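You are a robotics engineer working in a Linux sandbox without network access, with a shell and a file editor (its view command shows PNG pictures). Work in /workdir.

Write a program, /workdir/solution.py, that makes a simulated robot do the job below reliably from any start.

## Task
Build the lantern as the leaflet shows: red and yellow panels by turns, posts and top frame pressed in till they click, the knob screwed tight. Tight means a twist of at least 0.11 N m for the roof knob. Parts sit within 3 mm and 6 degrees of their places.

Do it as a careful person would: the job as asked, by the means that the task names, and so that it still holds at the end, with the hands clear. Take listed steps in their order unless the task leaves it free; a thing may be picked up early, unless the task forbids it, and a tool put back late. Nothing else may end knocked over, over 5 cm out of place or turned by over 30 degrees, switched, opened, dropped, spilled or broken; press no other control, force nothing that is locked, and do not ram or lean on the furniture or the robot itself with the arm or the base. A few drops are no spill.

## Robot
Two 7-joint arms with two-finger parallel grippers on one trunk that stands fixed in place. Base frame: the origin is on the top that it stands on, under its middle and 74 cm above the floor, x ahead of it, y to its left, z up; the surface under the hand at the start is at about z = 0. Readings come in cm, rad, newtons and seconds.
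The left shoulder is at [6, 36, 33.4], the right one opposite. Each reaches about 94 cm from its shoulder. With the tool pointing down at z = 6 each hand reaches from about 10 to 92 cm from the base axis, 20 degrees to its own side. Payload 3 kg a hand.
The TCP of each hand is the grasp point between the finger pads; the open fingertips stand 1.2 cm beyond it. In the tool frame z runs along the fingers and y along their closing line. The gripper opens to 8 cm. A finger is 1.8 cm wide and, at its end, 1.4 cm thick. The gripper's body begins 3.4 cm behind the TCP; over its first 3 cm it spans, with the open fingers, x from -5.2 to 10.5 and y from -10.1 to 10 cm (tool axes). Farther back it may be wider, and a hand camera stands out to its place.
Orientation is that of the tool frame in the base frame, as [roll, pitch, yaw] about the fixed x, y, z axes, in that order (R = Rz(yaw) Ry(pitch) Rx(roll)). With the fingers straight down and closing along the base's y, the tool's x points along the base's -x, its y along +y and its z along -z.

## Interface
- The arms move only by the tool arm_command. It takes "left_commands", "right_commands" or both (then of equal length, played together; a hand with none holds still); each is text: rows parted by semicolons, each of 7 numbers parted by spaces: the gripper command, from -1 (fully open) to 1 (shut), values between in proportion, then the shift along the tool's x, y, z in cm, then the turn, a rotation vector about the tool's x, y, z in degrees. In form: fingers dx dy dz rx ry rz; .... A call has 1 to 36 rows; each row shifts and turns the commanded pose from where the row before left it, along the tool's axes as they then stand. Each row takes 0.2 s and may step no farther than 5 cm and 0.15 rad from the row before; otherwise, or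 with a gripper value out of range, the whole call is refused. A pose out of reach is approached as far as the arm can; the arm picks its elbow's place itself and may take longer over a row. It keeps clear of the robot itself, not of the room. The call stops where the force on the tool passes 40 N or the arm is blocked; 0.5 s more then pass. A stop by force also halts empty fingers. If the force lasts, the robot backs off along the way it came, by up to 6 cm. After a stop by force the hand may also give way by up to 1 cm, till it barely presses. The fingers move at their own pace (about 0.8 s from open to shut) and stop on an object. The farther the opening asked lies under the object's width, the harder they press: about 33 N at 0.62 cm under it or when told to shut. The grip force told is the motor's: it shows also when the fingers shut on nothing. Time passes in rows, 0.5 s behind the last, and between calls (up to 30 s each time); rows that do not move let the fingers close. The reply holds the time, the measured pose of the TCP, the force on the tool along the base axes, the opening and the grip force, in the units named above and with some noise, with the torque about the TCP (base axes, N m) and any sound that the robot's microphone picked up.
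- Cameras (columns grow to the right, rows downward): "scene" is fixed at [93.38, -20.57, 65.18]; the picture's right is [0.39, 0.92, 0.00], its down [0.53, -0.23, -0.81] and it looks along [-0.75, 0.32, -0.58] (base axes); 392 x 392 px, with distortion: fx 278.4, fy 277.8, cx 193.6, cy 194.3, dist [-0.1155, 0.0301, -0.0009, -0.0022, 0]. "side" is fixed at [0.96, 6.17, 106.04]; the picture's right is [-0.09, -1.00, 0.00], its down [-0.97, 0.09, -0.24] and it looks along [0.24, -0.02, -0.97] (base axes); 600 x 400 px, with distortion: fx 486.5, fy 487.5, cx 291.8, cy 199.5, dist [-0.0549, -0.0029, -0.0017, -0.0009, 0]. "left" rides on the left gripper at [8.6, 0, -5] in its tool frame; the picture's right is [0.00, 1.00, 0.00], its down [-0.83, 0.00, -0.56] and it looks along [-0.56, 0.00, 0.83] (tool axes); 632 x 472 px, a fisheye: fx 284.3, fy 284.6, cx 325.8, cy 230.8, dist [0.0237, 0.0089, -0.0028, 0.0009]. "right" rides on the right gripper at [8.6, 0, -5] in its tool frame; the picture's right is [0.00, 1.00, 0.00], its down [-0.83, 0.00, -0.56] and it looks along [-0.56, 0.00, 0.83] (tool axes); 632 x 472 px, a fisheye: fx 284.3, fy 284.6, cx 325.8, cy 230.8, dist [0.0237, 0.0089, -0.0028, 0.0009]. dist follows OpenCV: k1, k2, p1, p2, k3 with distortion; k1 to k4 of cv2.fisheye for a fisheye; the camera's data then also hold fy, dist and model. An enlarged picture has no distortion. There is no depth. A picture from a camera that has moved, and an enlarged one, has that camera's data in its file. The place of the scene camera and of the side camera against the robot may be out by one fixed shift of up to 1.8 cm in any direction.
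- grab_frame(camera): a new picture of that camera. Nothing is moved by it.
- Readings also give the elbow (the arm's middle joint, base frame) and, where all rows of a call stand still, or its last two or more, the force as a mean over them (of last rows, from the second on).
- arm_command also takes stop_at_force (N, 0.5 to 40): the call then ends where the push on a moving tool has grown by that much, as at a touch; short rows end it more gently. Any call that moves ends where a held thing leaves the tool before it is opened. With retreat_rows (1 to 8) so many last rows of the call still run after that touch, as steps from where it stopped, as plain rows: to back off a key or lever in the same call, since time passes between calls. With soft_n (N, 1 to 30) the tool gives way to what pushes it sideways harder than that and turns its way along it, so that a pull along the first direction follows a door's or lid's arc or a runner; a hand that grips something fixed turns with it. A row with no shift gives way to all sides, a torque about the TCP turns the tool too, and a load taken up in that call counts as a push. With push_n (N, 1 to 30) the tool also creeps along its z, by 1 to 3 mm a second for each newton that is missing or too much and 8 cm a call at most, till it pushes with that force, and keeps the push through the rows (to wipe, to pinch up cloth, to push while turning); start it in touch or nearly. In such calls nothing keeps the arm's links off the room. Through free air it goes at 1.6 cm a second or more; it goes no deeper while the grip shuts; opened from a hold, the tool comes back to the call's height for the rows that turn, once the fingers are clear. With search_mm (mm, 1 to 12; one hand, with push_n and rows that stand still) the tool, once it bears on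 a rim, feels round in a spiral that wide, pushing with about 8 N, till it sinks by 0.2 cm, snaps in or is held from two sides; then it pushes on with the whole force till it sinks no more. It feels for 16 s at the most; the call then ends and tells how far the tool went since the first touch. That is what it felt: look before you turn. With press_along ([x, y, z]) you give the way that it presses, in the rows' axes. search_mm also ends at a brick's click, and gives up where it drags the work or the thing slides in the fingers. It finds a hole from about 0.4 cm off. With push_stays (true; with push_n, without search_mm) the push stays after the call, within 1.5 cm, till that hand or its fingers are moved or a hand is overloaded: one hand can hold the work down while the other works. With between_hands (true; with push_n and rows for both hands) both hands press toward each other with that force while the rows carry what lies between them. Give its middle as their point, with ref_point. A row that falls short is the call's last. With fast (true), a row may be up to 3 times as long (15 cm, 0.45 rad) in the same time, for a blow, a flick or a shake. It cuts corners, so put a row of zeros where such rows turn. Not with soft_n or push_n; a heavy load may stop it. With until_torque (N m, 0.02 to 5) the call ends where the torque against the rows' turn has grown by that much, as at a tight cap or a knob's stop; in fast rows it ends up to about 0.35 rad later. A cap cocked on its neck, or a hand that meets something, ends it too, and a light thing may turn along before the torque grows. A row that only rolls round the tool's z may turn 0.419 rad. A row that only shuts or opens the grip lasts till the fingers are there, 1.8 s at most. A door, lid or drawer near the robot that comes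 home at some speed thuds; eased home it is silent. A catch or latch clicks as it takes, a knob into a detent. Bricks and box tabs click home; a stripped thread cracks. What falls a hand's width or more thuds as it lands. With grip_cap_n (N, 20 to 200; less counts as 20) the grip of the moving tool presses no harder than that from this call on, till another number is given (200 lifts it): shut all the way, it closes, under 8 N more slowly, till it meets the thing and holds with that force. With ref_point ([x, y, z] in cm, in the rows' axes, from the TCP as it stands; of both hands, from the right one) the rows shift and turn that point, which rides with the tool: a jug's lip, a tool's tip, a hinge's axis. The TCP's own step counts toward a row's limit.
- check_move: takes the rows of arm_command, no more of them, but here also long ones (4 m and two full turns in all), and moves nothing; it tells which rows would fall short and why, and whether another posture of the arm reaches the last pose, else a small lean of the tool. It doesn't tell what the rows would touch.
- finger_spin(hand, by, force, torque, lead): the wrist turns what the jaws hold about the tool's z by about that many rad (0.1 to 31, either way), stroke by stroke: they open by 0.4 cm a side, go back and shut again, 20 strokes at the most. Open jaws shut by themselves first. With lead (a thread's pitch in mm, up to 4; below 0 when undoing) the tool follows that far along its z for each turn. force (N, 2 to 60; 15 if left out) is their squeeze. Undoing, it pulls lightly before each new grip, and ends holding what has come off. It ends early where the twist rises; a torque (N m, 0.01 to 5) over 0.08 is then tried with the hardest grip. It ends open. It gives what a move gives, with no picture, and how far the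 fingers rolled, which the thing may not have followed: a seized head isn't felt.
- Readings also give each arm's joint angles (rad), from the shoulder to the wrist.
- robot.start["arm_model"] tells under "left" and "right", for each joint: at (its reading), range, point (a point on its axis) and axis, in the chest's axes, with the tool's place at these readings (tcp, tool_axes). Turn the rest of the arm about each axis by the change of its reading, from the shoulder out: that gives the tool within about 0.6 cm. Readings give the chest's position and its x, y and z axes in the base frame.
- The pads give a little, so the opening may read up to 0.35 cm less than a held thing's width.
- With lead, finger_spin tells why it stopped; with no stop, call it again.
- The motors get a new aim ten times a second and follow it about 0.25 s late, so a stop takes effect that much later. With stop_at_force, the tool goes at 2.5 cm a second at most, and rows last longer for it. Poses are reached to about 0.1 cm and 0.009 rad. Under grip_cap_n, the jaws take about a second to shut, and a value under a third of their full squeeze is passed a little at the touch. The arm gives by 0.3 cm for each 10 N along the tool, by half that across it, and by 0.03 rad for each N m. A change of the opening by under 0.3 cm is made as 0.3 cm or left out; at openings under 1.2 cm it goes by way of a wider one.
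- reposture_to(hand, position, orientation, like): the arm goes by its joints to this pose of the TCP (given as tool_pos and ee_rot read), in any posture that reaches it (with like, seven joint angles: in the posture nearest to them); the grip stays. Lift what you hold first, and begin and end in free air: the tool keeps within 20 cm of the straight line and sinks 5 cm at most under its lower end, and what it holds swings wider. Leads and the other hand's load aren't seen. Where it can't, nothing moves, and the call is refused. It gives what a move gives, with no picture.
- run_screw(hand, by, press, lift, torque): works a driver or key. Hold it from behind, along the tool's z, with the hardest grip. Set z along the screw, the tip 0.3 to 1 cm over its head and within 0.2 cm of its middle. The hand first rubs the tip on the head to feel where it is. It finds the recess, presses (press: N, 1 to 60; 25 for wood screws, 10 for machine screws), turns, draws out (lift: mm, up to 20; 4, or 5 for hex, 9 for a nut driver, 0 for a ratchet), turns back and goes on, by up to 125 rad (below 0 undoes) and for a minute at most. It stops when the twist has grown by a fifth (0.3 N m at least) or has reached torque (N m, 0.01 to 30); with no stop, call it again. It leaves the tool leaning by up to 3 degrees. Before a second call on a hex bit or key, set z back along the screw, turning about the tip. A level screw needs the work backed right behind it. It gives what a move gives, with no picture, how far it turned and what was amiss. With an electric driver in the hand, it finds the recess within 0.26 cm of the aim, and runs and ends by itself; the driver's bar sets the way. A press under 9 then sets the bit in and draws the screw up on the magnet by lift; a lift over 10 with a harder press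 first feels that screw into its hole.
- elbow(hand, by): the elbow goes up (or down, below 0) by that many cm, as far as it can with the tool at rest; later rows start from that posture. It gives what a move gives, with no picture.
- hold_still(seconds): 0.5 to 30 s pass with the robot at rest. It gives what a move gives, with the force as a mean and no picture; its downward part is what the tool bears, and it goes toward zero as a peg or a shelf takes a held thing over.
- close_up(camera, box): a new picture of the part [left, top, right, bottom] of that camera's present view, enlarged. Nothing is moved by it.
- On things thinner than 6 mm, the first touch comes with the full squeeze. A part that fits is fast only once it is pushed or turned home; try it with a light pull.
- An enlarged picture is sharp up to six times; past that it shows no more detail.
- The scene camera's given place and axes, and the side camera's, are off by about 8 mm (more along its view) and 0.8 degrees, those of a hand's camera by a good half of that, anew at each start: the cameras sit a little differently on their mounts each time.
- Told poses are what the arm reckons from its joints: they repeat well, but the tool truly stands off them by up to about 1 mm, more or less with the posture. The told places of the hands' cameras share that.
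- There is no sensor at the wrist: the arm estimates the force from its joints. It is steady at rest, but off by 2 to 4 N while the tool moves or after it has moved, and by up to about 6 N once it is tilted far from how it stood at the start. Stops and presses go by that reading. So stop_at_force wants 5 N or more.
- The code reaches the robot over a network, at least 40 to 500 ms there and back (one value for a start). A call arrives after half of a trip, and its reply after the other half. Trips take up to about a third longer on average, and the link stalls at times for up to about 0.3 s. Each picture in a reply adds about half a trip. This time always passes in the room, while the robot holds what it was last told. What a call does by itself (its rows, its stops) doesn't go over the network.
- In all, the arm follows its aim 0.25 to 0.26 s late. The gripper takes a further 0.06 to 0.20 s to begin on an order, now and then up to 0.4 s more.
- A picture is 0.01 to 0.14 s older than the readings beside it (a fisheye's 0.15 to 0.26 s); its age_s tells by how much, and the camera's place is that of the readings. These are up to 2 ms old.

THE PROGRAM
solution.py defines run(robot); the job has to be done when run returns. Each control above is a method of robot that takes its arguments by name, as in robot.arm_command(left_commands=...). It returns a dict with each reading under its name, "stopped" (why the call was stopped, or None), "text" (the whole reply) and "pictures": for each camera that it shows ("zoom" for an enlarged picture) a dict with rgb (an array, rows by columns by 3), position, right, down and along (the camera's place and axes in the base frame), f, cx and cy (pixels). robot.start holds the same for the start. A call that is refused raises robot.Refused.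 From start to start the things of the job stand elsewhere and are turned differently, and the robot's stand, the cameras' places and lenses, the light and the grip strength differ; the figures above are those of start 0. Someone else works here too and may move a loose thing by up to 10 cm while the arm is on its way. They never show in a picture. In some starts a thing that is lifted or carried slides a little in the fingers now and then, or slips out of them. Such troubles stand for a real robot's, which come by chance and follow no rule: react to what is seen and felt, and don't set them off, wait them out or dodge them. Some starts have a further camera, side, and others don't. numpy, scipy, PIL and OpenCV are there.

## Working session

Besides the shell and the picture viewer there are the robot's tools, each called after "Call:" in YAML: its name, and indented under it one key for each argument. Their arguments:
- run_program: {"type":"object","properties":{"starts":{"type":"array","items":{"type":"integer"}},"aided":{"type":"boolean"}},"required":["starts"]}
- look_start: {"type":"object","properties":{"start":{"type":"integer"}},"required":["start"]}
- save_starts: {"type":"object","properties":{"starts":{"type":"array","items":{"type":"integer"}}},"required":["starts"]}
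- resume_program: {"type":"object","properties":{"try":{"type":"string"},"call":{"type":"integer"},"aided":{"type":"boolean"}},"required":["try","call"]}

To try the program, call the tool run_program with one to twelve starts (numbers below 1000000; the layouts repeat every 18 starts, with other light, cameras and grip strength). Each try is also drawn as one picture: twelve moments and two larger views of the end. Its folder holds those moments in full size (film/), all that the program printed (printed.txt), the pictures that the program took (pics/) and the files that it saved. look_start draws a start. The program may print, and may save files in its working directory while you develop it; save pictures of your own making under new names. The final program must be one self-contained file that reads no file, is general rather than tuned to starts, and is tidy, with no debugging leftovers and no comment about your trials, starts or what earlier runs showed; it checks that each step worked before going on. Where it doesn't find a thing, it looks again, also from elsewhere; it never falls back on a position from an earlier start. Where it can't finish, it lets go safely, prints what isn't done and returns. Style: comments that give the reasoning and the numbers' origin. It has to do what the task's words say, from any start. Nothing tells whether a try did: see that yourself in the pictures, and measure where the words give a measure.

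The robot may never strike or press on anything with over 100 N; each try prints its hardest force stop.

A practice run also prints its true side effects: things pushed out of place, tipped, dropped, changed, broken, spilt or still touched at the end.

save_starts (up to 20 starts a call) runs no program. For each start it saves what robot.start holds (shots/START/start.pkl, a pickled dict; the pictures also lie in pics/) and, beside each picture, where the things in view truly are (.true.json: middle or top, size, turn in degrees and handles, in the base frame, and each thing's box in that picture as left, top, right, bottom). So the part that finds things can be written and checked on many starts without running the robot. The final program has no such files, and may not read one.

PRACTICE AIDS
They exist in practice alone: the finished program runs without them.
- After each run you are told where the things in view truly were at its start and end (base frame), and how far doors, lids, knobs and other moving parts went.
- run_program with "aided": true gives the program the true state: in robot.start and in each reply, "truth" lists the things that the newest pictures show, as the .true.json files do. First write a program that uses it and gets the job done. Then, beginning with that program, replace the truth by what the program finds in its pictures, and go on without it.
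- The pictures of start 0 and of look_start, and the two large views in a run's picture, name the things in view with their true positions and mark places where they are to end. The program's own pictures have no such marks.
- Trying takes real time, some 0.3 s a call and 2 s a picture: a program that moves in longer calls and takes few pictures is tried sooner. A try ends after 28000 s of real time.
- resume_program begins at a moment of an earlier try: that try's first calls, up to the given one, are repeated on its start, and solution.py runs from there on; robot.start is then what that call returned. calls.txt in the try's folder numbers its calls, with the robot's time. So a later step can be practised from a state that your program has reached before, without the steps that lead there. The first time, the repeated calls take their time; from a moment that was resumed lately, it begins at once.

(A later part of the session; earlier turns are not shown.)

View /workdir/runs/057_start208/film.png

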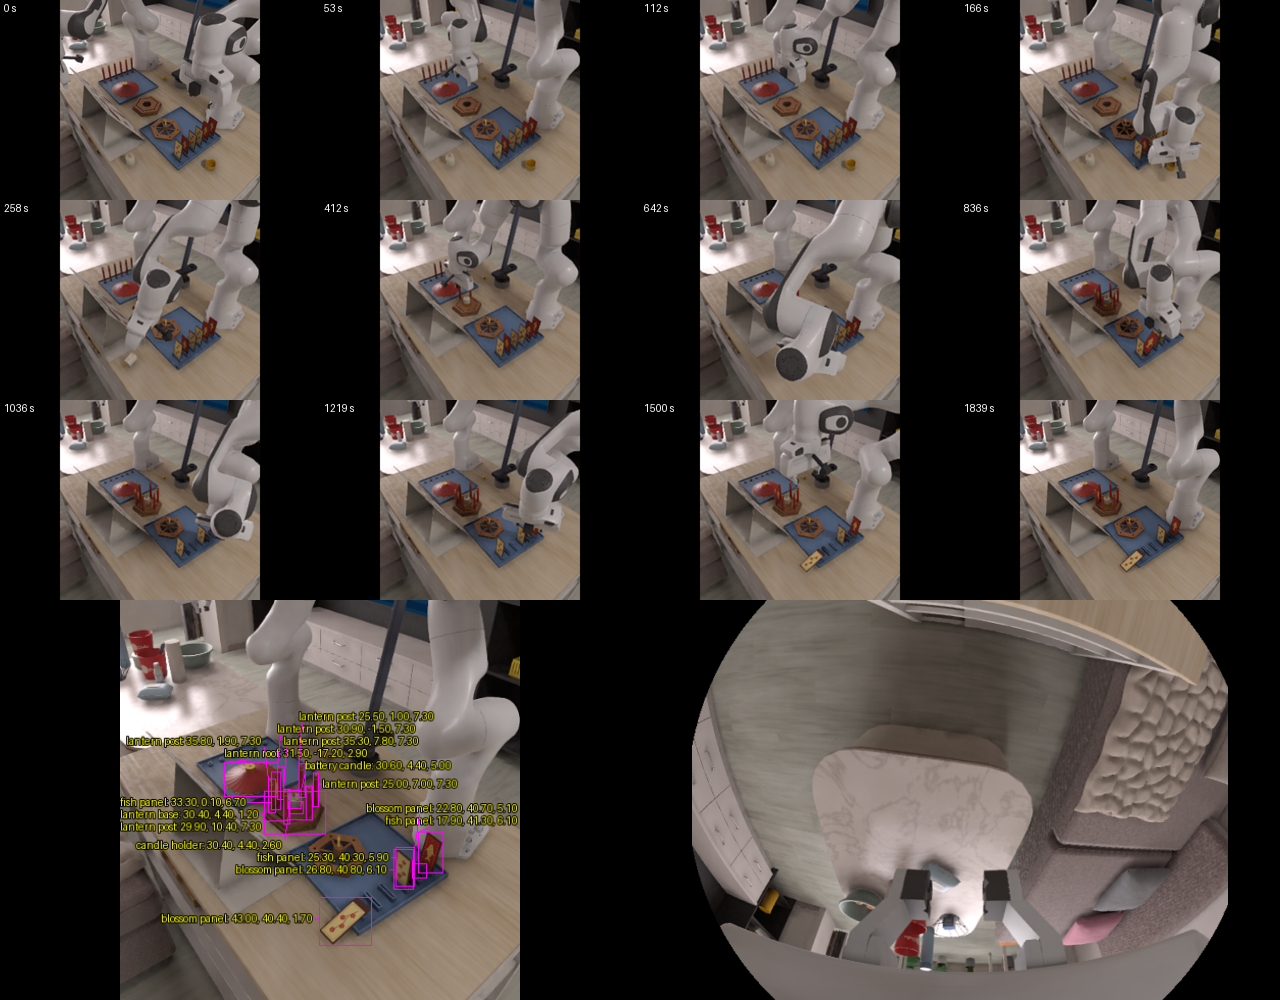

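```bash
cd /workdir && sed -n 256,410p runs/057_start208/log.txt | cut -c1-170
```

```text
 520 ===== red panel (36.32 40.42 0.60 T0.0 y90.1) 615.6 call 388
 522 twisted [ 0.119 -0.159  0.822  2.36  -0.159  1.34  -3.646]
 525 UNTWIST left (41.96 7.02 40.00 t0.2 h42 y-48) [ 0.668 -0.302  0.009  2.22   0.007  1.223 -0.164]
 525 WAY 3.5 left (36.32 40.42 9.50 t0.0 h90 y-90) -> (33.45 0.15 10.09 t0.1 h55 y35) True 0.3
 528 travel left (41.32 40.42 16.50 t0.0 h90 y-90) [-0.269 -0.138 -0.09  -0.002  0.005  0.005] None via z40
 530   fit#55 red panel  (35.37 40.69 0.60 T0.0 y88.1) step [0.28 0.95 0.  ] [-0. -0. -2.] share 0.40 n20 dbt [0.12 0.16 0.05]
 530 SETBACK the red panel isn't where it was
 530 ===== red panel (36.32 40.42 0.60 T0.0 y90.1) 632.1 call 399
 530 twisted [ 0.492 -0.307 -0.698  2.841 -0.372  0.565 -1.438]
 533 UNTWIST left (41.98 40.53 39.99 t0.2 h-120 y7) [-0.117 -0.621 -0.007  2.487 -0.005  1.276  0.01 ]
 533 FIRST 1.6 0 left (48.44 47.34 20.18 t45.0 h30 y30)
 535 travel left (48.44 47.34 20.18 t45.0 h30 y30) [-0.002  0.039  0.02   0.001 -0.003  0.   ] None via z40
 537   fit#56 red panel  (35.66 40.49 0.60 T1.6 y89.1) step [0.08 0.66 0.  ] [-1.6 -0.  -1. ] share 0.28 n14 dbt [0.05 0.2  0.05]
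 539 seek red panel (34.93 40.09 0.60 T0.0 y92.9) 0.788
 542 FIRST 2.1 0 left (37.67 35.55 25.23 t15.0 h-60 y120)
 545 travel left (37.67 35.55 25.23 t15.0 h-60 y120) [ 0.06   0.005 -0.045  0.007 -0.     0.001] None via z26
 547 seek red panel (35.11 40.22 0.60 T0.0 y85.2) 0.787
 550   fit#57 red panel framed (34.88 40.37 0.56 T2.3 y86.8) step [ 0.03  0.13 -0.04] [0.1 2.3 3. ] share 0.74 n109 dbt [0.04 0.02 0.06]
 550   fit#58 red panel framed (35.33 40.36 12.67 t2.0 h-1 y87) step [ 0.03  0.12 -0.03] [0.1 2.  3. ] share 0.67 n99 dbt [0.04 0.02 0.06]
 550   fit#59 red panel framed (34.88 40.37 0.56 T2.3 y86.8) step [-0.06  0.11 -0.04] [0.  2.3 0.1] share 0.74 n109 dbt [0.04 0.02 0.06]
 551   fit#60 red panel framed (35.33 40.36 12.67 t2.0 h-1 y87) step [-0.06  0.11 -0.03] [0.  2.  0.2] share 0.67 n99 dbt [0.04 0.02 0.06]
 551   fit#61 red panel framed (35.36 40.36 12.71 t2.5 h0 y-93) step [-0.16  0.02 -0.17] [ 3.3 -0.2  1. ] share 0.76 n112 dbt [0.05 0.03 0.1 ]
 551   fit#62 red panel framed (34.82 40.35 0.56 T2.6 y-93.1) step [-0.16  0.02 -0.23] [ 3.3 -0.1  1. ] share 0.81 n120 dbt [0.05 0.03 0.1 ]
 551 identify red panel (34.82 40.35 0.56 T2.6 y-93.1) 0.811 0.827 #62
 553 WAY 7.1 left (35.29 40.36 10.85 t2.6 h1 y87) -> (33.45 0.15 11.49 t0.1 h55 y35) True 0.3
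 554 travel left (40.44 40.10 17.85 t2.6 h1 y87) [-0.06  -0.02   0.022  0.001 -0.003  0.001] None via z26
 556   fit#63 red panel  (34.83 40.41 0.56 T2.5 y86.9) step [ 0.06 -0.   -0.  ] [-0.1 -0.2 -0.1] share 0.86 n64 dbt [0.06 0.03 0.05]
 558     settle [-0.038 -0.001 -0.048 -0.003  0.002 -0.   ]
 559     settle [ 0.084 -0.015  0.003  0.003 -0.004 -0.   ]
 560     settle [ 0.004  0.065 -0.027 -0.003  0.002 -0.   ]
 561 gripped red panel 0.26 [-0.065 -0.     0.027]
 565 travel left (35.69 -3.17 26.52 t0.1 h55 y35) [ 0.071  0.002  0.028 -0.    -0.003 -0.005] None via z27
 567   fit#64 red panel framed (35.62 -3.13 16.16 T0.3 y34.8) step [0.   0.02 0.  ] [-0.   0.1  0.4] share 0.89 n41 dbt [0.1  0.04 0.1 ]
 569   fit#65 lantern  (30.39 4.46 0.00 T0.1 y34.6) step [-0.03  0.1   0.01] [ 0.   0.  -0.3] share 0.84 n666 dbt [0.02 0.02 0.03]
 570     settle [-0.042 -0.024 -0.426  0.005  0.001  0.004]
 572     settle [-0.022  0.026 -0.046 -0.003  0.006  0.004]
 573     settle [-0.022 -0.014 -0.036 -0.002 -0.005 -0.004]
 574     settle [0.068 0.036 0.034 0.004 0.003 0.004]
 580     settle [-0.142 -0.014 -0.036 -0.003  0.001 -0.   ]
 581     settle [ 0.038 -0.014 -0.016 -0.003  0.001 -0.   ]
 582     settle [-0.012 -0.054  0.044 -0.003  0.001 -0.   ]
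 583     settle [-0.042  0.016 -0.006  0.009  0.004  0.001]
 586    ! 442 arm_command ['stopped in row 1 (left hand): the force on the tool changed by as much as was asked; the commanded pose now li']
 586  touch -0.144 [0. 0.] [-0.048  0.004] [-2.9 -0.1  2.9]
 592   fit#66 red panel  (33.31 0.20 1.17 T0.1 y34.7) step [-0.01  0.03 -0.04] [-0.1 -0.1  0.1] share 0.95 n57 dbt [0.05 0.03 0.08]
 592 ===== red panel (23.72 40.40 0.60 T0.0 y90.1) 701.9 call 449
 593 twisted [ 0.122 -0.251  0.838  2.702  0.318  0.635  1.293]
 596 UNTWIST left (41.97 4.25 40.00 t0.1 h39 y-51) [ 0.696 -0.248  0.023  2.166  0.007  1.223 -0.169]
 597 WAY 12.6 left (23.72 40.40 10.20 t30.0 h0 y0) -> (36.32 40.42 10.20 t30.0 h0 y0) False 4.4
 599 travel left (30.53 40.41 16.96 t30.0 h0 y0) [-0.017 -0.051 -0.049 -0.003 -0.005 -0.004] None via z40
 601   fit#67 red panel  (23.59 39.98 0.60 T0.3 y90.0) step [-0.42  0.13 -0.  ] [-0.2 -0.  -0.1] share 0.04 n2 dbt [0.19 0.22 0.05]
 601 SETBACK the red panel isn't where it was
 601 ===== red panel (23.72 40.40 0.60 T0.0 y90.1) 714.2 call 458
 602 FIRST 1.6 0 left (35.77 33.37 20.18 t45.0 h-30 y-30)
 603 travel left (35.77 33.37 20.18 t45.0 h-30 y-30) [ 0.025  0.039  0.06   0.002 -0.001  0.002] None via z26
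 605   fit#68 red panel  (22.93 40.84 0.60 T2.3 y92.1) step [0.44 0.79 0.  ] [-2.3  0.   2. ] share 0.68 n34 dbt [0.05 0.13 0.05]
 606 WAY 17.0 left (22.52 40.83 10.89 t32.7 h2 y2) -> (36.32 40.42 10.90 t35.0 h0 y0) False 4.4
 608 travel left (29.48 41.09 17.61 t32.7 h2 y2) [ 0.012 -0.062 -0.021  0.    -0.003 -0.001] None via z26
 610   fit#69 red panel  (22.40 41.19 0.60 T2.9 y91.7) step [0.37 0.52 0.  ] [-0.6  0.1 -0.4] share 0.80 n40 dbt [0.03 0.06 0.05]
 613     settle [ 0.025  0.042 -0.018 -0.002 -0.004 -0.001]
 614     settle [-0.028 -0.012 -0.023 -0.002 -0.002 -0.001]
 616 gripped red panel 4.39 [ 0.012 -0.     0.034]
 620 travel left (36.35 40.42 25.92 t35.0 h0 y0) [-0.02   0.056 -0.009  0.001  0.002  0.002] None via z26
 622   fit#70 red panel framed (35.86 40.31 15.59 T2.7 y89.5) step [-0.   -0.    0.03] [-0.   2.7  0.5] share 0.72 n53 dbt [0.06 0.03 0.06]
 624 FIRST 6.0 0 right (20.89 13.71 42.13 t65.0 h-120 y-120)
 637 travel right (20.89 13.71 42.13 t65.0 h-120 y-120) [-0.033 -0.013 -0.021 -0.005 -0.001  0.003] None via z42
 647   fit#71 red panel framed (35.83 40.30 15.56 T2.9 y89.2) step [-0.04  0.    0.04] [-0.2  3.   0.9] share 0.63 n89 dbt [0.06 0.02 0.05]
 647   fit#72 red panel framed (35.80 40.29 15.46 T3.2 y88.9) step [-0.12  0.01  0.11] [-0.3  3.3  1.1] share 0.62 n88 dbt [0.07 0.02 0.07]
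 647   fit#73 red panel framed (35.81 40.30 15.36 T3.2 y89.1) step [ 0.61  0.01 -1.09] [-0.2  3.3  1. ] share 0.63 n89 dbt [0.08 0.03 0.07]
 648   fit#74 slot  (36.32 40.42 0.60 T0.0 y90.1) step [0. 0. 0.] [0. 0. 0.] share 0.00 n0 dbt [0.15 0.15 0.02]
 648     settle [-0.024  0.014 -0.443  0.007 -0.05   0.016]
 649     settle [ 0.006  0.014 -0.053 -0.003  0.001 -0.002]
 654     settle [ 0.006  0.014  0.077 -0.002 -0.003 -0.001]
 656    ! 491 arm_command ['stopped in row 1 (left hand): the force on the tool changed by as much as was asked; the commanded pose now li']
 656  touch -0.057 [0. 0.] [ 0.004 -0.004] [-1.   1.2  3.2]
 659 ===== red panel (36.32 40.42 0.60 T0.0 y90.1) 775.6 call 494
 659 twisted [ 1.072 -0.319 -1.206  2.602 -0.321  1.26   0.182]
 662 UNTWIST left (42.03 40.38 40.03 t0.1 h47 y8) [-0.119 -0.62  -0.002  2.482  0.     1.279  0.024]
 663 WAY 3.9 left (36.32 40.42 9.50 t0.0 h90 y-90) -> (32.63 9.17 10.09 t0.1 h48 y155) True 0.3
 666 travel left (41.32 40.42 16.50 t0.0 h90 y-90) [ 0.031 -0.098  0.14  -0.002  0.002  0.003] None via z40
 668   fit#75 red panel  (37.16 40.08 0.60 T0.3 y90.2) step [-0.34 -0.84  0.  ] [ 0.3 -0.   0.1] share 0.06 n3 dbt [0.21 0.15 0.05]
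 668 SETBACK the red panel isn't where it was
 668 ===== red panel (36.32 40.42 0.60 T0.0 y90.1) 787.5 call 503
 669 FIRST 1.6 0 left (48.44 47.34 20.18 t45.0 h30 y30)
 672 travel left (48.44 47.34 20.18 t45.0 h30 y30) [-0.002 -0.041  0.02  -0.     0.     0.002] None via z26
 675   fit#76 red panel  (36.00 40.97 0.60 T0.4 y90.0) step [ 0.55  0.32 -0.  ] [-0.4  0.  -0. ] share 0.22 n11 dbt [0.05 0.17 0.05]
 677 seek red panel (35.35 40.73 0.60 T0.0 y76.7) 0.586
 681 FIRST 1.2 0 left (38.36 36.38 25.23 t15.0 h-60 y120)
 684 travel left (38.36 36.38 25.23 t15.0 h-60 y120) [-0.122  0.013 -0.075  0.002 -0.003 -0.001] None via z26
 686 seek red panel (35.07 37.88 0.60 T0.0 y23.9) 0.541
 690   fit#77 red panel framed (36.33 41.09 -1.20 T21.7 y-94.2) step [-0.4   0.26  0.27] [-2.5 -8.6  8.3] share 0.32 n47 dbt [0.07 0.04 0.14]
 690   fit#78 red panel framed (31.89 40.13 9.84 t20.4 h-162 y-100) step [-0.68  0.54  0.02] [-0.9 -6.9  6.2] share 0.35 n44 dbt [0.07 0.04 0.14]
 690   fit#79 red panel framed (36.19 40.05 -1.51 T21.6 y-91.7) step [-0.74 -0.02  0.12] [-5.3 -5.8 -3. ] share 0.38 n54 dbt [0.07 0.03 0.13]
 690   fit#80 red panel framed (31.46 40.74 9.51 t27.4 h174 y-91) step [-0.46  0.01  0.16] [ -4.3 -11.7  -3.6] share 0.36 n45 dbt [0.07 0.03 0.12]
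 690   fit#81 red panel framed (30.02 40.68 10.44 t34.3 h177 y-93) step [-1.03  0.15  0.5 ] [ -3.1 -10.8   3.5] share 0.80 n99 dbt [0.06 0.02 0.09]
 690   fit#82 red panel framed (36.86 40.34 0.55 T34.8 y-93.0) step [-1.05  0.15  0.57] [ -3.4 -11.3   3.6] share 0.76 n90 dbt [0.06 0.02 0.1 ]
 690   fit#83 red panel framed (28.93 42.58 6.88 t62.0 h159 y85) step [ 0.28 -0.13 -0.04] [ 0.9 -1.7 -1. ] share 0.30 n32 dbt [0.09 0.04 0.12]
 690   fit#84 red panel framed (38.66 38.85 1.35 T62.3 y72.7) step [ 0.03 -0.01  0.08] [ 0.1 -1.7 -0.9] share 0.29 n30 dbt [0.07 0.05 0.14]
 690 identify red panel (36.86 40.34 0.55 T34.8 y-93.0) 0.763 0.625 #84
 691 FIRST 4.7 0 left (33.66 50.31 30.92 t15.0 h90 y-90)
 695 travel left (33.66 50.31 30.92 t15.0 h90 y-90) [ 0.052  0.085  0.013  0.002  0.002 -0.006] None via z31
 700 seek red panel (29.57 38.87 0.60 T0.0 y132.9) 0.437
 700   blot (35.50 41.32 3.10 T0.0 y-9.7) 0.968
 706   fit#85 red panel framed (30.66 40.85 9.95 t31.5 h172 y89) step [-0.46 -0.25  0.22] [ 3.3 -5.3 -0.4] share 0.41 n81 dbt [0.06 0.03 0.08]
 706   fit#86 red panel framed (37.03 40.27 -0.22 T32.6 y87.1) step [-0.49 -0.2   0.3 ] [ 5.4 -6.6 -0.2] share 0.49 n93 dbt [0.06 0.02 0.12]
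 707   fit#87 red panel framed (36.92 40.35 0.67 T34.8 y-93.0) step [-0.66  0.02  1.17] [ 5.5 -9.1  0.4] share 0.71 n134 dbt [0.05 0.02 0.08]
 707   fit#88 red panel framed (31.03 40.66 8.97 t35.0 h177 y-93) step [ 0.36 -0.06 -0.45] [ 5.6 -9.3  0.5] share 0.60 n100 dbt [0.06 0.02 0.09]
 707   fit#89 red panel framed (36.89 40.31 0.31 T34.0 y86.9) step [-0.69 -0.07  0.93] [-0.7 -9.1  5. ] share 0.74 n140 dbt [0.05 0.02 0.1 ]
 707   fit#90 red panel framed (30.52 40.69 9.71 t35.0 h177 y87) step [-0.22 -0.08  0.37] [ -0.6 -10.1   5. ] share 0.68 n135 dbt [0.05 0.02 0.07]
 707   fit#91 red panel framed (36.35 40.97 -1.18 T23.5 y-106.4) step [-0.41  0.05  0.16] [-0.9 -9.3  3.2] share 0.21 n45 dbt [0.06 0.04 0.11]
 707   fit#92 red panel framed (31.69 40.24 9.87 t21.7 h-165 y-104) step [-0.6   0.55  0.03] [-3.4 -8.2  9. ] share 0.29 n55 dbt [0.06 0.04 0.1 ]
 707 identify red panel (36.89 40.31 0.31 T34.0 y86.9) 0.737 0.722 #92
 708 twisted [ 0.178 -0.857 -0.723  2.716 -0.29   1.243 -1.778]
 712 UNTWIST left (41.97 50.25 40.00 t0.2 h19 y27) [-0.37  -0.539 -0.005  2.424 -0.003  1.26   0.101]
 713 WAY 26.3 left (30.75 40.67 9.43 t6.0 h-1 y-3) -> (23.72 40.40 11.60 t40.0 h0 y0) False 4.4
 715 travel left (36.11 40.41 16.42 t6.0 h-1 y-3) [-0.119  0.033  0.027 -0.001  0.004 -0.003] None via z40
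 717   fit#93 red panel  (36.98 40.37 0.31 T34.5 y87.3) step [ 0.06 -0.08  0.  ] [-0.5 -0.1  0.4] share 0.80 n39 dbt [0.06 0.03 0.05]
 719     settle [-0.012 -0.058  0.011  0.003 -0.002  0.003]
 721     settle [-0.028 -0.054  0.026  0.003 -0.002  0.003]
 723 gripped red panel 4.42 [ 0.028 -0.    -0.023]
 729 travel left (23.73 40.40 26.56 t40.0 h0 y0) [ 0.117  0.141 -0.036 -0.004  0.    -0.006] None via z27
 731   fit#94 red panel framed (23.39 40.13 15.62 T0.8 y89.5) step [ 0.08 -0.03  0.06] [0.1 0.8 1.1] share 0.07 n5 dbt [0.09 0.05 0.08]
 734 FIRST 15.1 0 right (35.40 19.76 35.17 t65.0 h-60 y-60)
 742 travel right (35.40 19.76 35.17 t65.0 h-60 y-60) [ 0.154 -0.034  0.131  0.004  0.004 -0.   ] None via z38
 754   fit#95 red panel framed (23.43 40.31 15.61 T0.7 y90.4) step [ 0.04 -0.    0.04] [ 0.   0.8 -0.1] share 0.20 n17 dbt [0.09 0.05 0.08]
 754   fit#96 red panel framed (20.82 40.40 16.03 T12.5 y91.0) step [0.42 0.   0.15] [-0.  12.6 -1. ] share 0.22 n17 dbt [0.14 0.04 0.13]
 754   fit#97 red panel framed (20.43 40.49 14.23 T12.1 y91.4) step [0.34 0.   0.5 ] [-0.  12.1 -1.6] share 0.20 n17 dbt [0.19 0.06 0.16]
 755   fit#98 slot  (23.62 40.40 0.60 T0.0 y90.1) step [ 0.   0.1 -0. ] [-0. -0. -0.] share 0.08 n3 dbt [0.15 0.04 0.02]
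 755     settle [ 0.163  0.146 -0.511 -0.005 -0.012 -0.005]
 757     settle [-0.017 -0.044  0.009 -0.    -0.007  0.002]
 758     settle [ 0.043 -0.004 -0.031 -0.002  0.007  0.004]
 760     settle [-0.017  0.046  0.039  0.    -0.002 -0.006]
 768     settle [-0.057  0.026  0.069  0.     0.007  0.   ]
 770     settle [ 0.043 -0.014 -0.011  0.002 -0.007  0.001]
 771     settle [-0.007  0.016 -0.011  0.     0.006  0.   ]
 773     settle [-0.007  0.016 -0.011  0.002 -0.004  0.001]
 776    ! 558 arm_command ['stopped in row 1 (left hand): the force on the tool changed by as much as was asked; the commanded pose now li']
 776  touch -0.379 [0. 0.] [-0.033 -0.056] [ 0.7 -0.8  3.2]
 779 ===== red panel (23.72 40.40 0.60 T0.0 y90.1) 881.3 call 561
 782 twisted [-1.36  -0.867  1.187  2.564  0.408  1.689 -0.71 ]
 785 UNTWIST left (42.03 40.30 39.96 t0.2 h-143 y9) [-0.113 -0.623 -0.003  2.489 -0.003  1.274  0.051]
 786 WAY 27.4 left (23.72 40.40 10.20 t35.0 h0 y0) -> (36.32 40.42 10.20 t35.0 h0 y0) False 4.4
 788 travel left (30.83 40.41 16.88 t35.0 h0 y0) [ 0.156  0.05  -0.084  0.004 -0.007  0.002] None via z40
 791   fit#99 red panel  (23.05 40.65 0.60 T2.3 y89.8) step [0.25 0.67 0.  ] [-2.3  0.  -0.3] share 0.14 n7 dbt [0.05 0.13 0.05]
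 791 SETBACK the red panel isn't where it was
 791 ===== red panel (23.72 40.40 0.60 T0.0 y90.1) 893.9 call 572
 791 FIRST 1.6 0 left (35.77 33.37 20.18 t45.0 h-30 y-30)
 794 travel left (35.77 33.37 20.18 t45.0 h-30 y-30) [-0.005  0.009  0.11  -0.005 -0.004 -0.001] None via z26
 796   fit#100 red panel  (23.39 39.88 0.60 T0.9 y89.7) step [-0.52  0.33  0.  ] [-0.9 -0.  -0.4] share 0.14 n7 dbt [0.06 0.19 0.05]
 798 seek red panel (11.56 49.08 2.20 t90.0 h91 y-89) 0.503
 802 FIRST 1.5 0 left (18.28 56.17 15.30 t45.0 h60 y60)
 806 travel left (18.28 56.17 15.30 t45.0 h60 y60) [ 0.054 -0.078  0.041  0.007  0.005  0.004] None via z26
 809 seek red panel (9.33 37.06 2.20 t90.0 h-107 y73) 0.479
 812   fit#101 red panel framed (14.64 39.37 6.26 t56.8 h-59 y-69) step [ 0.05 -0.15 -0.09] [ 5.8  1.6 -1.1] share 0.18 n24 dbt [0.22 0.14 0.24]
 812   fit#102 red panel framed (9.35 47.88 -0.47 T54.9 y-88.5) step [ 0.08 -0.1  -0.02] [3.1 2.4 0.3] share 0.21 n27 dbt [0.22 0.15 0.23]
```

```bash
cd /workdir && sed -n 42,138p runs/057_start208/log.txt | cut -c1-170
```

```text
 106 ===== candle holder (32.08 52.35 0.00 T0.0 y-5.6) 113.0 call 71
 109 FIRST 0.5 0 left (35.44 58.05 12.80 t20.0 h60 y60)
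 111 travel left (35.44 58.05 12.80 t20.0 h60 y60) [-0.048  0.015  0.043  0.002 -0.002 -0.001] None via z26
 114 seek candle holder (32.02 51.94 0.00 T0.0 y-15.0) 0.909
 116 FIRST 1.9 0 left (33.15 52.81 15.90 t15.0 h30 y-150)
 120 travel left (33.15 52.81 15.90 t15.0 h30 y-150) [-0.006 -0.058  0.012  0.004  0.002  0.   ] None via z26
 122 seek candle holder (32.07 52.22 0.00 T0.0 y-15.1) 0.952
 124   fit#9 candle holder framed (32.05 52.25 -0.04 T0.3 y-2.4) step [-0.    0.07 -0.04] [-0.2  0.2  0. ] share 0.86 n163 dbt [0.02 0.01 0.05]
 124   fit#10 candle holder framed (32.05 52.25 2.82 t0.1 h61 y-2) step [0.   0.07 0.02] [-0.  0. -0.] share 0.99 n142 dbt [0.02 0.02 0.05]
 124 identify candle holder (32.05 52.25 -0.04 T0.3 y-2.4) 0.858 0.699 #10
 127 twisted [ 0.56  -0.536 -1.216  2.759 -0.613  0.976 -2.705]
 131 UNTWIST left (42.00 52.86 39.97 t0.2 h-29 y32) [-0.442 -0.504  0.003  2.398 -0.002  1.25   0.117]
 131 WAY 4.0 left (32.06 52.25 2.56 t0.3 h43 y-122) -> (30.49 4.39 3.80 t0.0 h-56 y124) True 4.5
 134 travel left (32.07 52.27 9.56 t0.3 h43 y-122) [-0.093  0.025 -0.103  0.002  0.002 -0.001] None via z40
 136   fit#11 candle holder  (32.05 52.22 -0.06 T0.4 y-2.4) step [ 0.   -0.03 -0.01] [-0.1  0.1  0. ] share 0.92 n97 dbt [0.02 0.02 0.03]
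 137     settle [0.009 0.033 0.053 0.002 0.005 0.001]
 138     settle [-0.031 -0.078 -0.057  0.     0.003  0.001]
 138     settle [ 0.009 -0.008  0.003 -0.005 -0.003 -0.001]
 140 gripped candle holder 4.39 [-0.002  0.    -0.003]
 147 travel left (30.49 4.39 7.30 t0.0 h-56 y124) [-0.066  0.121 -0.193  0.007  0.003 -0.003] None via z26
 149   fit#12 candle holder framed (30.60 4.35 4.88 T0.3 y-115.8) step [-0.03 -0.05 -0.04] [-0.  0.  0.] share 0.77 n89 dbt [0.04 0.02 0.03]
 158  first? 9.5 right (30.51 -14.16 15.23 t65.0 h-90 y-90) right hand would fall short: row 6, 7 (row 6: joint 4 at its end (1 is at the shoulder); short by 0.8 cm and 0
 158 FIRST 11.2 1 right (37.66 -8.09 21.00 t45.0 h-60 y-60)
 164 travel right (37.66 -8.09 21.00 t45.0 h-60 y-60) [-0.043  0.046  0.26   0.003 -0.005 -0.001] None via z38
 171   fit#13 candle holder framed (30.60 4.35 4.89 T0.3 y-115.8) step [-0.03 -0.05 -0.04] [ 0. -0.  0.] share 0.71 n106 dbt [0.04 0.02 0.03]
 171   fit#14 candle holder framed (30.60 4.34 4.89 T0.4 y-115.8) step [-0.03 -0.05 -0.05] [-0.   0.1  0. ] share 0.69 n103 dbt [0.04 0.02 0.03]
 171   fit#15 candle holder framed (30.60 4.35 4.88 T0.3 y-115.8) step [-0.03 -0.05 -1.54] [0. 0. 0.] share 0.71 n106 dbt [0.04 0.02 0.03]
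 174   fit#16 lantern  (30.50 4.41 0.00 T0.0 y34.0) step [0.01 0.01 0.  ] [ 0.  0. -0.] share 0.95 n146 dbt [0.01 0.02 0.03]
 175     settle [ 0.014 -0.005  0.035  0.    -0.006  0.006]
 176     settle [ 0.004 -0.005 -0.015 -0.002  0.008 -0.003]
 177     settle [ 0.044  0.015 -0.015 -0.    -0.005 -0.003]
 179     settle [-0.086  0.005 -0.015  0.004  0.001  0.006]
 181    ! 128 arm_command ['stopped in row 1 (left hand): the force on the tool changed by as much as was asked; the commanded pose now li']
 181  touch -0.055 [0. 0.] [ 0.016 -0.025] [-1.9  1.4  4.7]
 186   fit#17 candle holder  (30.57 4.30 1.31 T0.9 y-116.0) step [0.06 0.12 0.11] [-0.7  0.3  0. ] share 0.66 n49 dbt [0.04 0.06 0.06]
 186 ===== candle (57.31 30.10 0.00 T0.0 y-2.2) 205.0 call 133
 187 FIRST 0.6 0 left (55.89 32.43 18.42 t15.0 h120 y-60)
 192 travel left (55.89 32.43 18.42 t15.0 h120 y-60) [-0.134  0.085 -0.09  -0.001 -0.002  0.004] None via z26
 194 seek candle (55.97 32.71 1.80 t90.0 h122 y-58) 0.848
 196 FIRST 1.4 0 left (50.47 26.04 25.27 t15.0 h-150 y30)
 198 travel left (50.47 26.04 25.27 t15.0 h-150 y30) [ 0.014  0.074  0.022  0.    -0.002 -0.003] None via z26
 200 seek candle (57.56 30.18 0.00 T0.0 y9.5) 0.881
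 203   fit#18 candle framed (57.40 30.04 -0.07 T0.1 y-8.7) step [-0.26 -0.12 -0.07] [-0.1 -0.1  0. ] share 0.75 n113 dbt [0.02 0.04 0.05]
 203   fit#19 candle framed (58.01 34.42 1.89 T48.4 y174.3) step [-0.78  0.31  0.03] [-1.3 -1.9 -2.5] share 0.07 n12 dbt [0.07 0.08 0.18]
 203   fit#20 candle framed (57.22 24.87 9.25 t51.7 h-90 y-174) step [ 0.09 -0.44  0.52] [-10.    4.9   6.2] share 0.47 n50 dbt [0.12 0.08 0.1 ]
 203   fit#21 candle framed (60.81 34.80 3.71 T73.2 y14.3) step [-0.54  0.9  -0.21] [ 0.1 -1.9 -4. ] share 0.04 n6 dbt [0.12 0.11 0.17]
 204   fit#22 candle framed (54.67 25.02 6.68 t79.7 h-122 y-159) step [ 0.08 -0.23  0.04] [-0.1 -0.2 -1.3] share 0.08 n10 dbt [0.09 0.09 0.13]
 204 identify candle (57.40 30.04 -0.07 T0.1 y-8.7) 0.748 0.806 #22
 204 FIRST 2.0 0 left (64.62 34.29 26.61 t15.0 h30 y-150)
 207 travel left (64.62 34.29 26.61 t15.0 h30 y-150) [-0.013  0.009  0.029  0.001  0.001  0.003] None via z27
 209 seek candle (57.58 30.18 0.00 T0.0 y8.3) 0.924
 211   fit#23 candle framed (57.41 30.03 -0.09 T0.2 y-0.7) step [-0.18 -0.16 -0.09] [-0.2 -0.   0. ] share 0.75 n171 dbt [0.02 0.03 0.04]
 211   fit#24 candle framed (56.01 28.95 0.06 T23.1 y-132.4) step [ 0.14  0.26 -0.13] [ 2.2  0.7 -0.9] share 0.24 n59 dbt [0.06 0.05 0.08]
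 212   fit#25 candle framed (60.93 32.58 9.15 t40.7 h33 y9) step [ 0.37  0.46 -0.37] [ 0.4  1.9 -1.2] share 0.20 n35 dbt [0.04 0.06 0.08]
 212   fit#26 candle framed (54.66 28.74 0.51 T38.6 y-99.6) step [ 0.57 -0.23 -0.5 ] [-4.7 -6.3  5.5] share 0.28 n69 dbt [0.06 0.06 0.08]
 212   fit#27 candle framed (52.80 26.60 4.55 T78.0 y125.9) step [-0.25 -0.04  0.37] [ 1.2 -1.5 -0.2] share 0.11 n24 dbt [0.05 0.06 0.1 ]
 212 identify candle (57.41 30.03 -0.09 T0.2 y-0.7) 0.753 0.888 #27
 214 WAY 2.1 left (57.41 30.04 3.96 t10.2 h104 y-76) -> (30.50 4.41 5.55 t10.0 h-56 y124) True 3.6
 216 travel left (57.25 30.64 10.93 t10.2 h104 y-76) [-0.045  0.048 -0.059  0.005  0.001 -0.001] None via z27
 218   fit#28 candle  (57.45 29.94 -0.08 T0.2 y-0.7) step [ 0.04 -0.08  0.01] [-0. -0. -0.] share 0.68 n52 dbt [0.02 0.03 0.04]
 219     settle [-0.029 -0.034 -0.002 -0.003  0.001 -0.001]
 221     settle [-0.041  0.038  0.026 -0.003  0.001 -0.001]
 222 gripped candle 3.49 [ 0.042 -0.    -0.034]
 223    ! 163 arm_command ['heard: thud', 'stopped in row 7 (left hand): the held thing left the tool; the commanded pose is now the measured one']
 223 travel left (30.47 4.45 11.02 t10.0 h-56 y124) [-23.827 -25.383 -14.996   0.003  -0.003  -2.797] stopped in row 7 (left hand): the held thing left the tool; the comm
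 223 SETBACK the candle slipped out
 223 ===== candle (51.36 29.87 1.80 t90.0 h-180 y0) 251.7 call 163
 224 FIRST 0.4 0 left (52.87 32.21 17.29 t15.0 h120 y-60)
 225 travel left (52.87 32.21 17.29 t15.0 h120 y-60) [ 0.038 -0.039  0.03  -0.002  0.003  0.004] None via z26
 227 seek candle (57.95 32.84 0.00 T0.0 y0.2) 0.909
 229 FIRST 0.7 0 left (59.26 35.28 18.42 t15.0 h60 y-120)
 231 travel left (59.26 35.28 18.42 t15.0 h60 y-120) [-0.045 -0.075  0.     0.008 -0.001  0.001] None via z26
 233 seek candle (65.25 34.72 1.80 t90.0 h42 y-138) 0.952
 235   fit#29 candle framed (54.82 28.75 1.73 t90.3 h-162 y18) step [-0.95  0.03 -0.06] [ 0.1 -0.3 -9.8] share 0.80 n134 dbt [0.03 0.03 0.05]
 235 identify candle (54.82 28.75 1.73 t90.3 h-162 y18) 0.798 0.603 #29
 236 WAY 5.2 left (58.67 30.01 1.77 t29.7 h18 y-162) -> (30.49 4.39 5.55 t60.0 h-116 y-116) True 3.6
 238 travel left (60.37 30.57 8.54 t29.7 h18 y-162) [-0.019  0.027 -0.024 -0.001 -0.003  0.001] None via z26
 239   fit#30 candle  (54.71 28.78 1.76 t90.6 h-162 y18) step [-0.09  0.06  0.03] [-0.  -0.2 -0.5] share 0.92 n71 dbt [0.06 0.02 0.03]
 241     settle [-0.645 -0.075 -0.871  0.005  0.015 -0.009]
 242    ! 184 arm_command ['stopped in row 2 (left hand): the arm was blocked (forearm on something outside); the commanded pose is now th']
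 242     settle [-0.615 -0.085 -0.751  0.005  0.015 -0.009]
 242     settle [-0.475 -0.025 -0.751  0.003  0.014 -0.006]
 243    ! 186 arm_command ['stopped in row 2 (left hand): the arm was blocked (forearm on something outside); the commanded pose is now th']
 243     settle [-0.265 -0.015 -0.561 -0.     0.006 -0.004]
 246     settle [-0.155  0.02  -0.124 -0.002  0.007  0.005]
 246     settle [-0.115 -0.08  -0.084  0.002 -0.001 -0.006]
 247     settle [-0.095  0.17  -0.164  0.005  0.007  0.   ]
 248     settle [-0.175 -0.    -0.194 -0.001  0.005  0.005]
 250 gripped candle 3.48 [ 0.113  0.    -0.431]
 256 travel left (29.32 1.98 20.24 t60.0 h-116 y-116) [-0.114  0.098  0.307 -0.005 -0.006  0.002] None via z26
 259   fit#31 candle framed (29.30 1.71 16.17 T0.5 y64.4) step [ 0.04 -0.01  0.08] [-0.  -0.2 -0. ] share 0.97 n34 dbt [0.05 0.02 0.04]
 260   fit#32 lantern  (30.49 4.40 -0.02 T0.0 y34.1) step [-0.01 -0.01 -0.02] [-0.   0.   0.1] share 0.83 n85 dbt [0.03 0.03 0.07]
 264     settle [-0.018  0.005  0.014 -0.003  0.     0.001]
 266    ! 201 arm_command ['stopped in row 1 (left hand): the force on the tool changed by as much as was asked; the commanded pose now li']
 266  touch 0.156 [0. 0.] [ 0.048 -0.035] [-2.1 -3.   3.1]
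 270   fit#33 candle  (30.59 4.38 1.46 T0.6 y64.1) step [ 0.02 -0.09 -0.02] [ 0.6  0.1 -0. ] share 1.00 n43 dbt [0.07 0.07 0.08]
 270 ===== post (38.30 -31.42 0.60 T0.0 y89.7) 309.3 call 206
```

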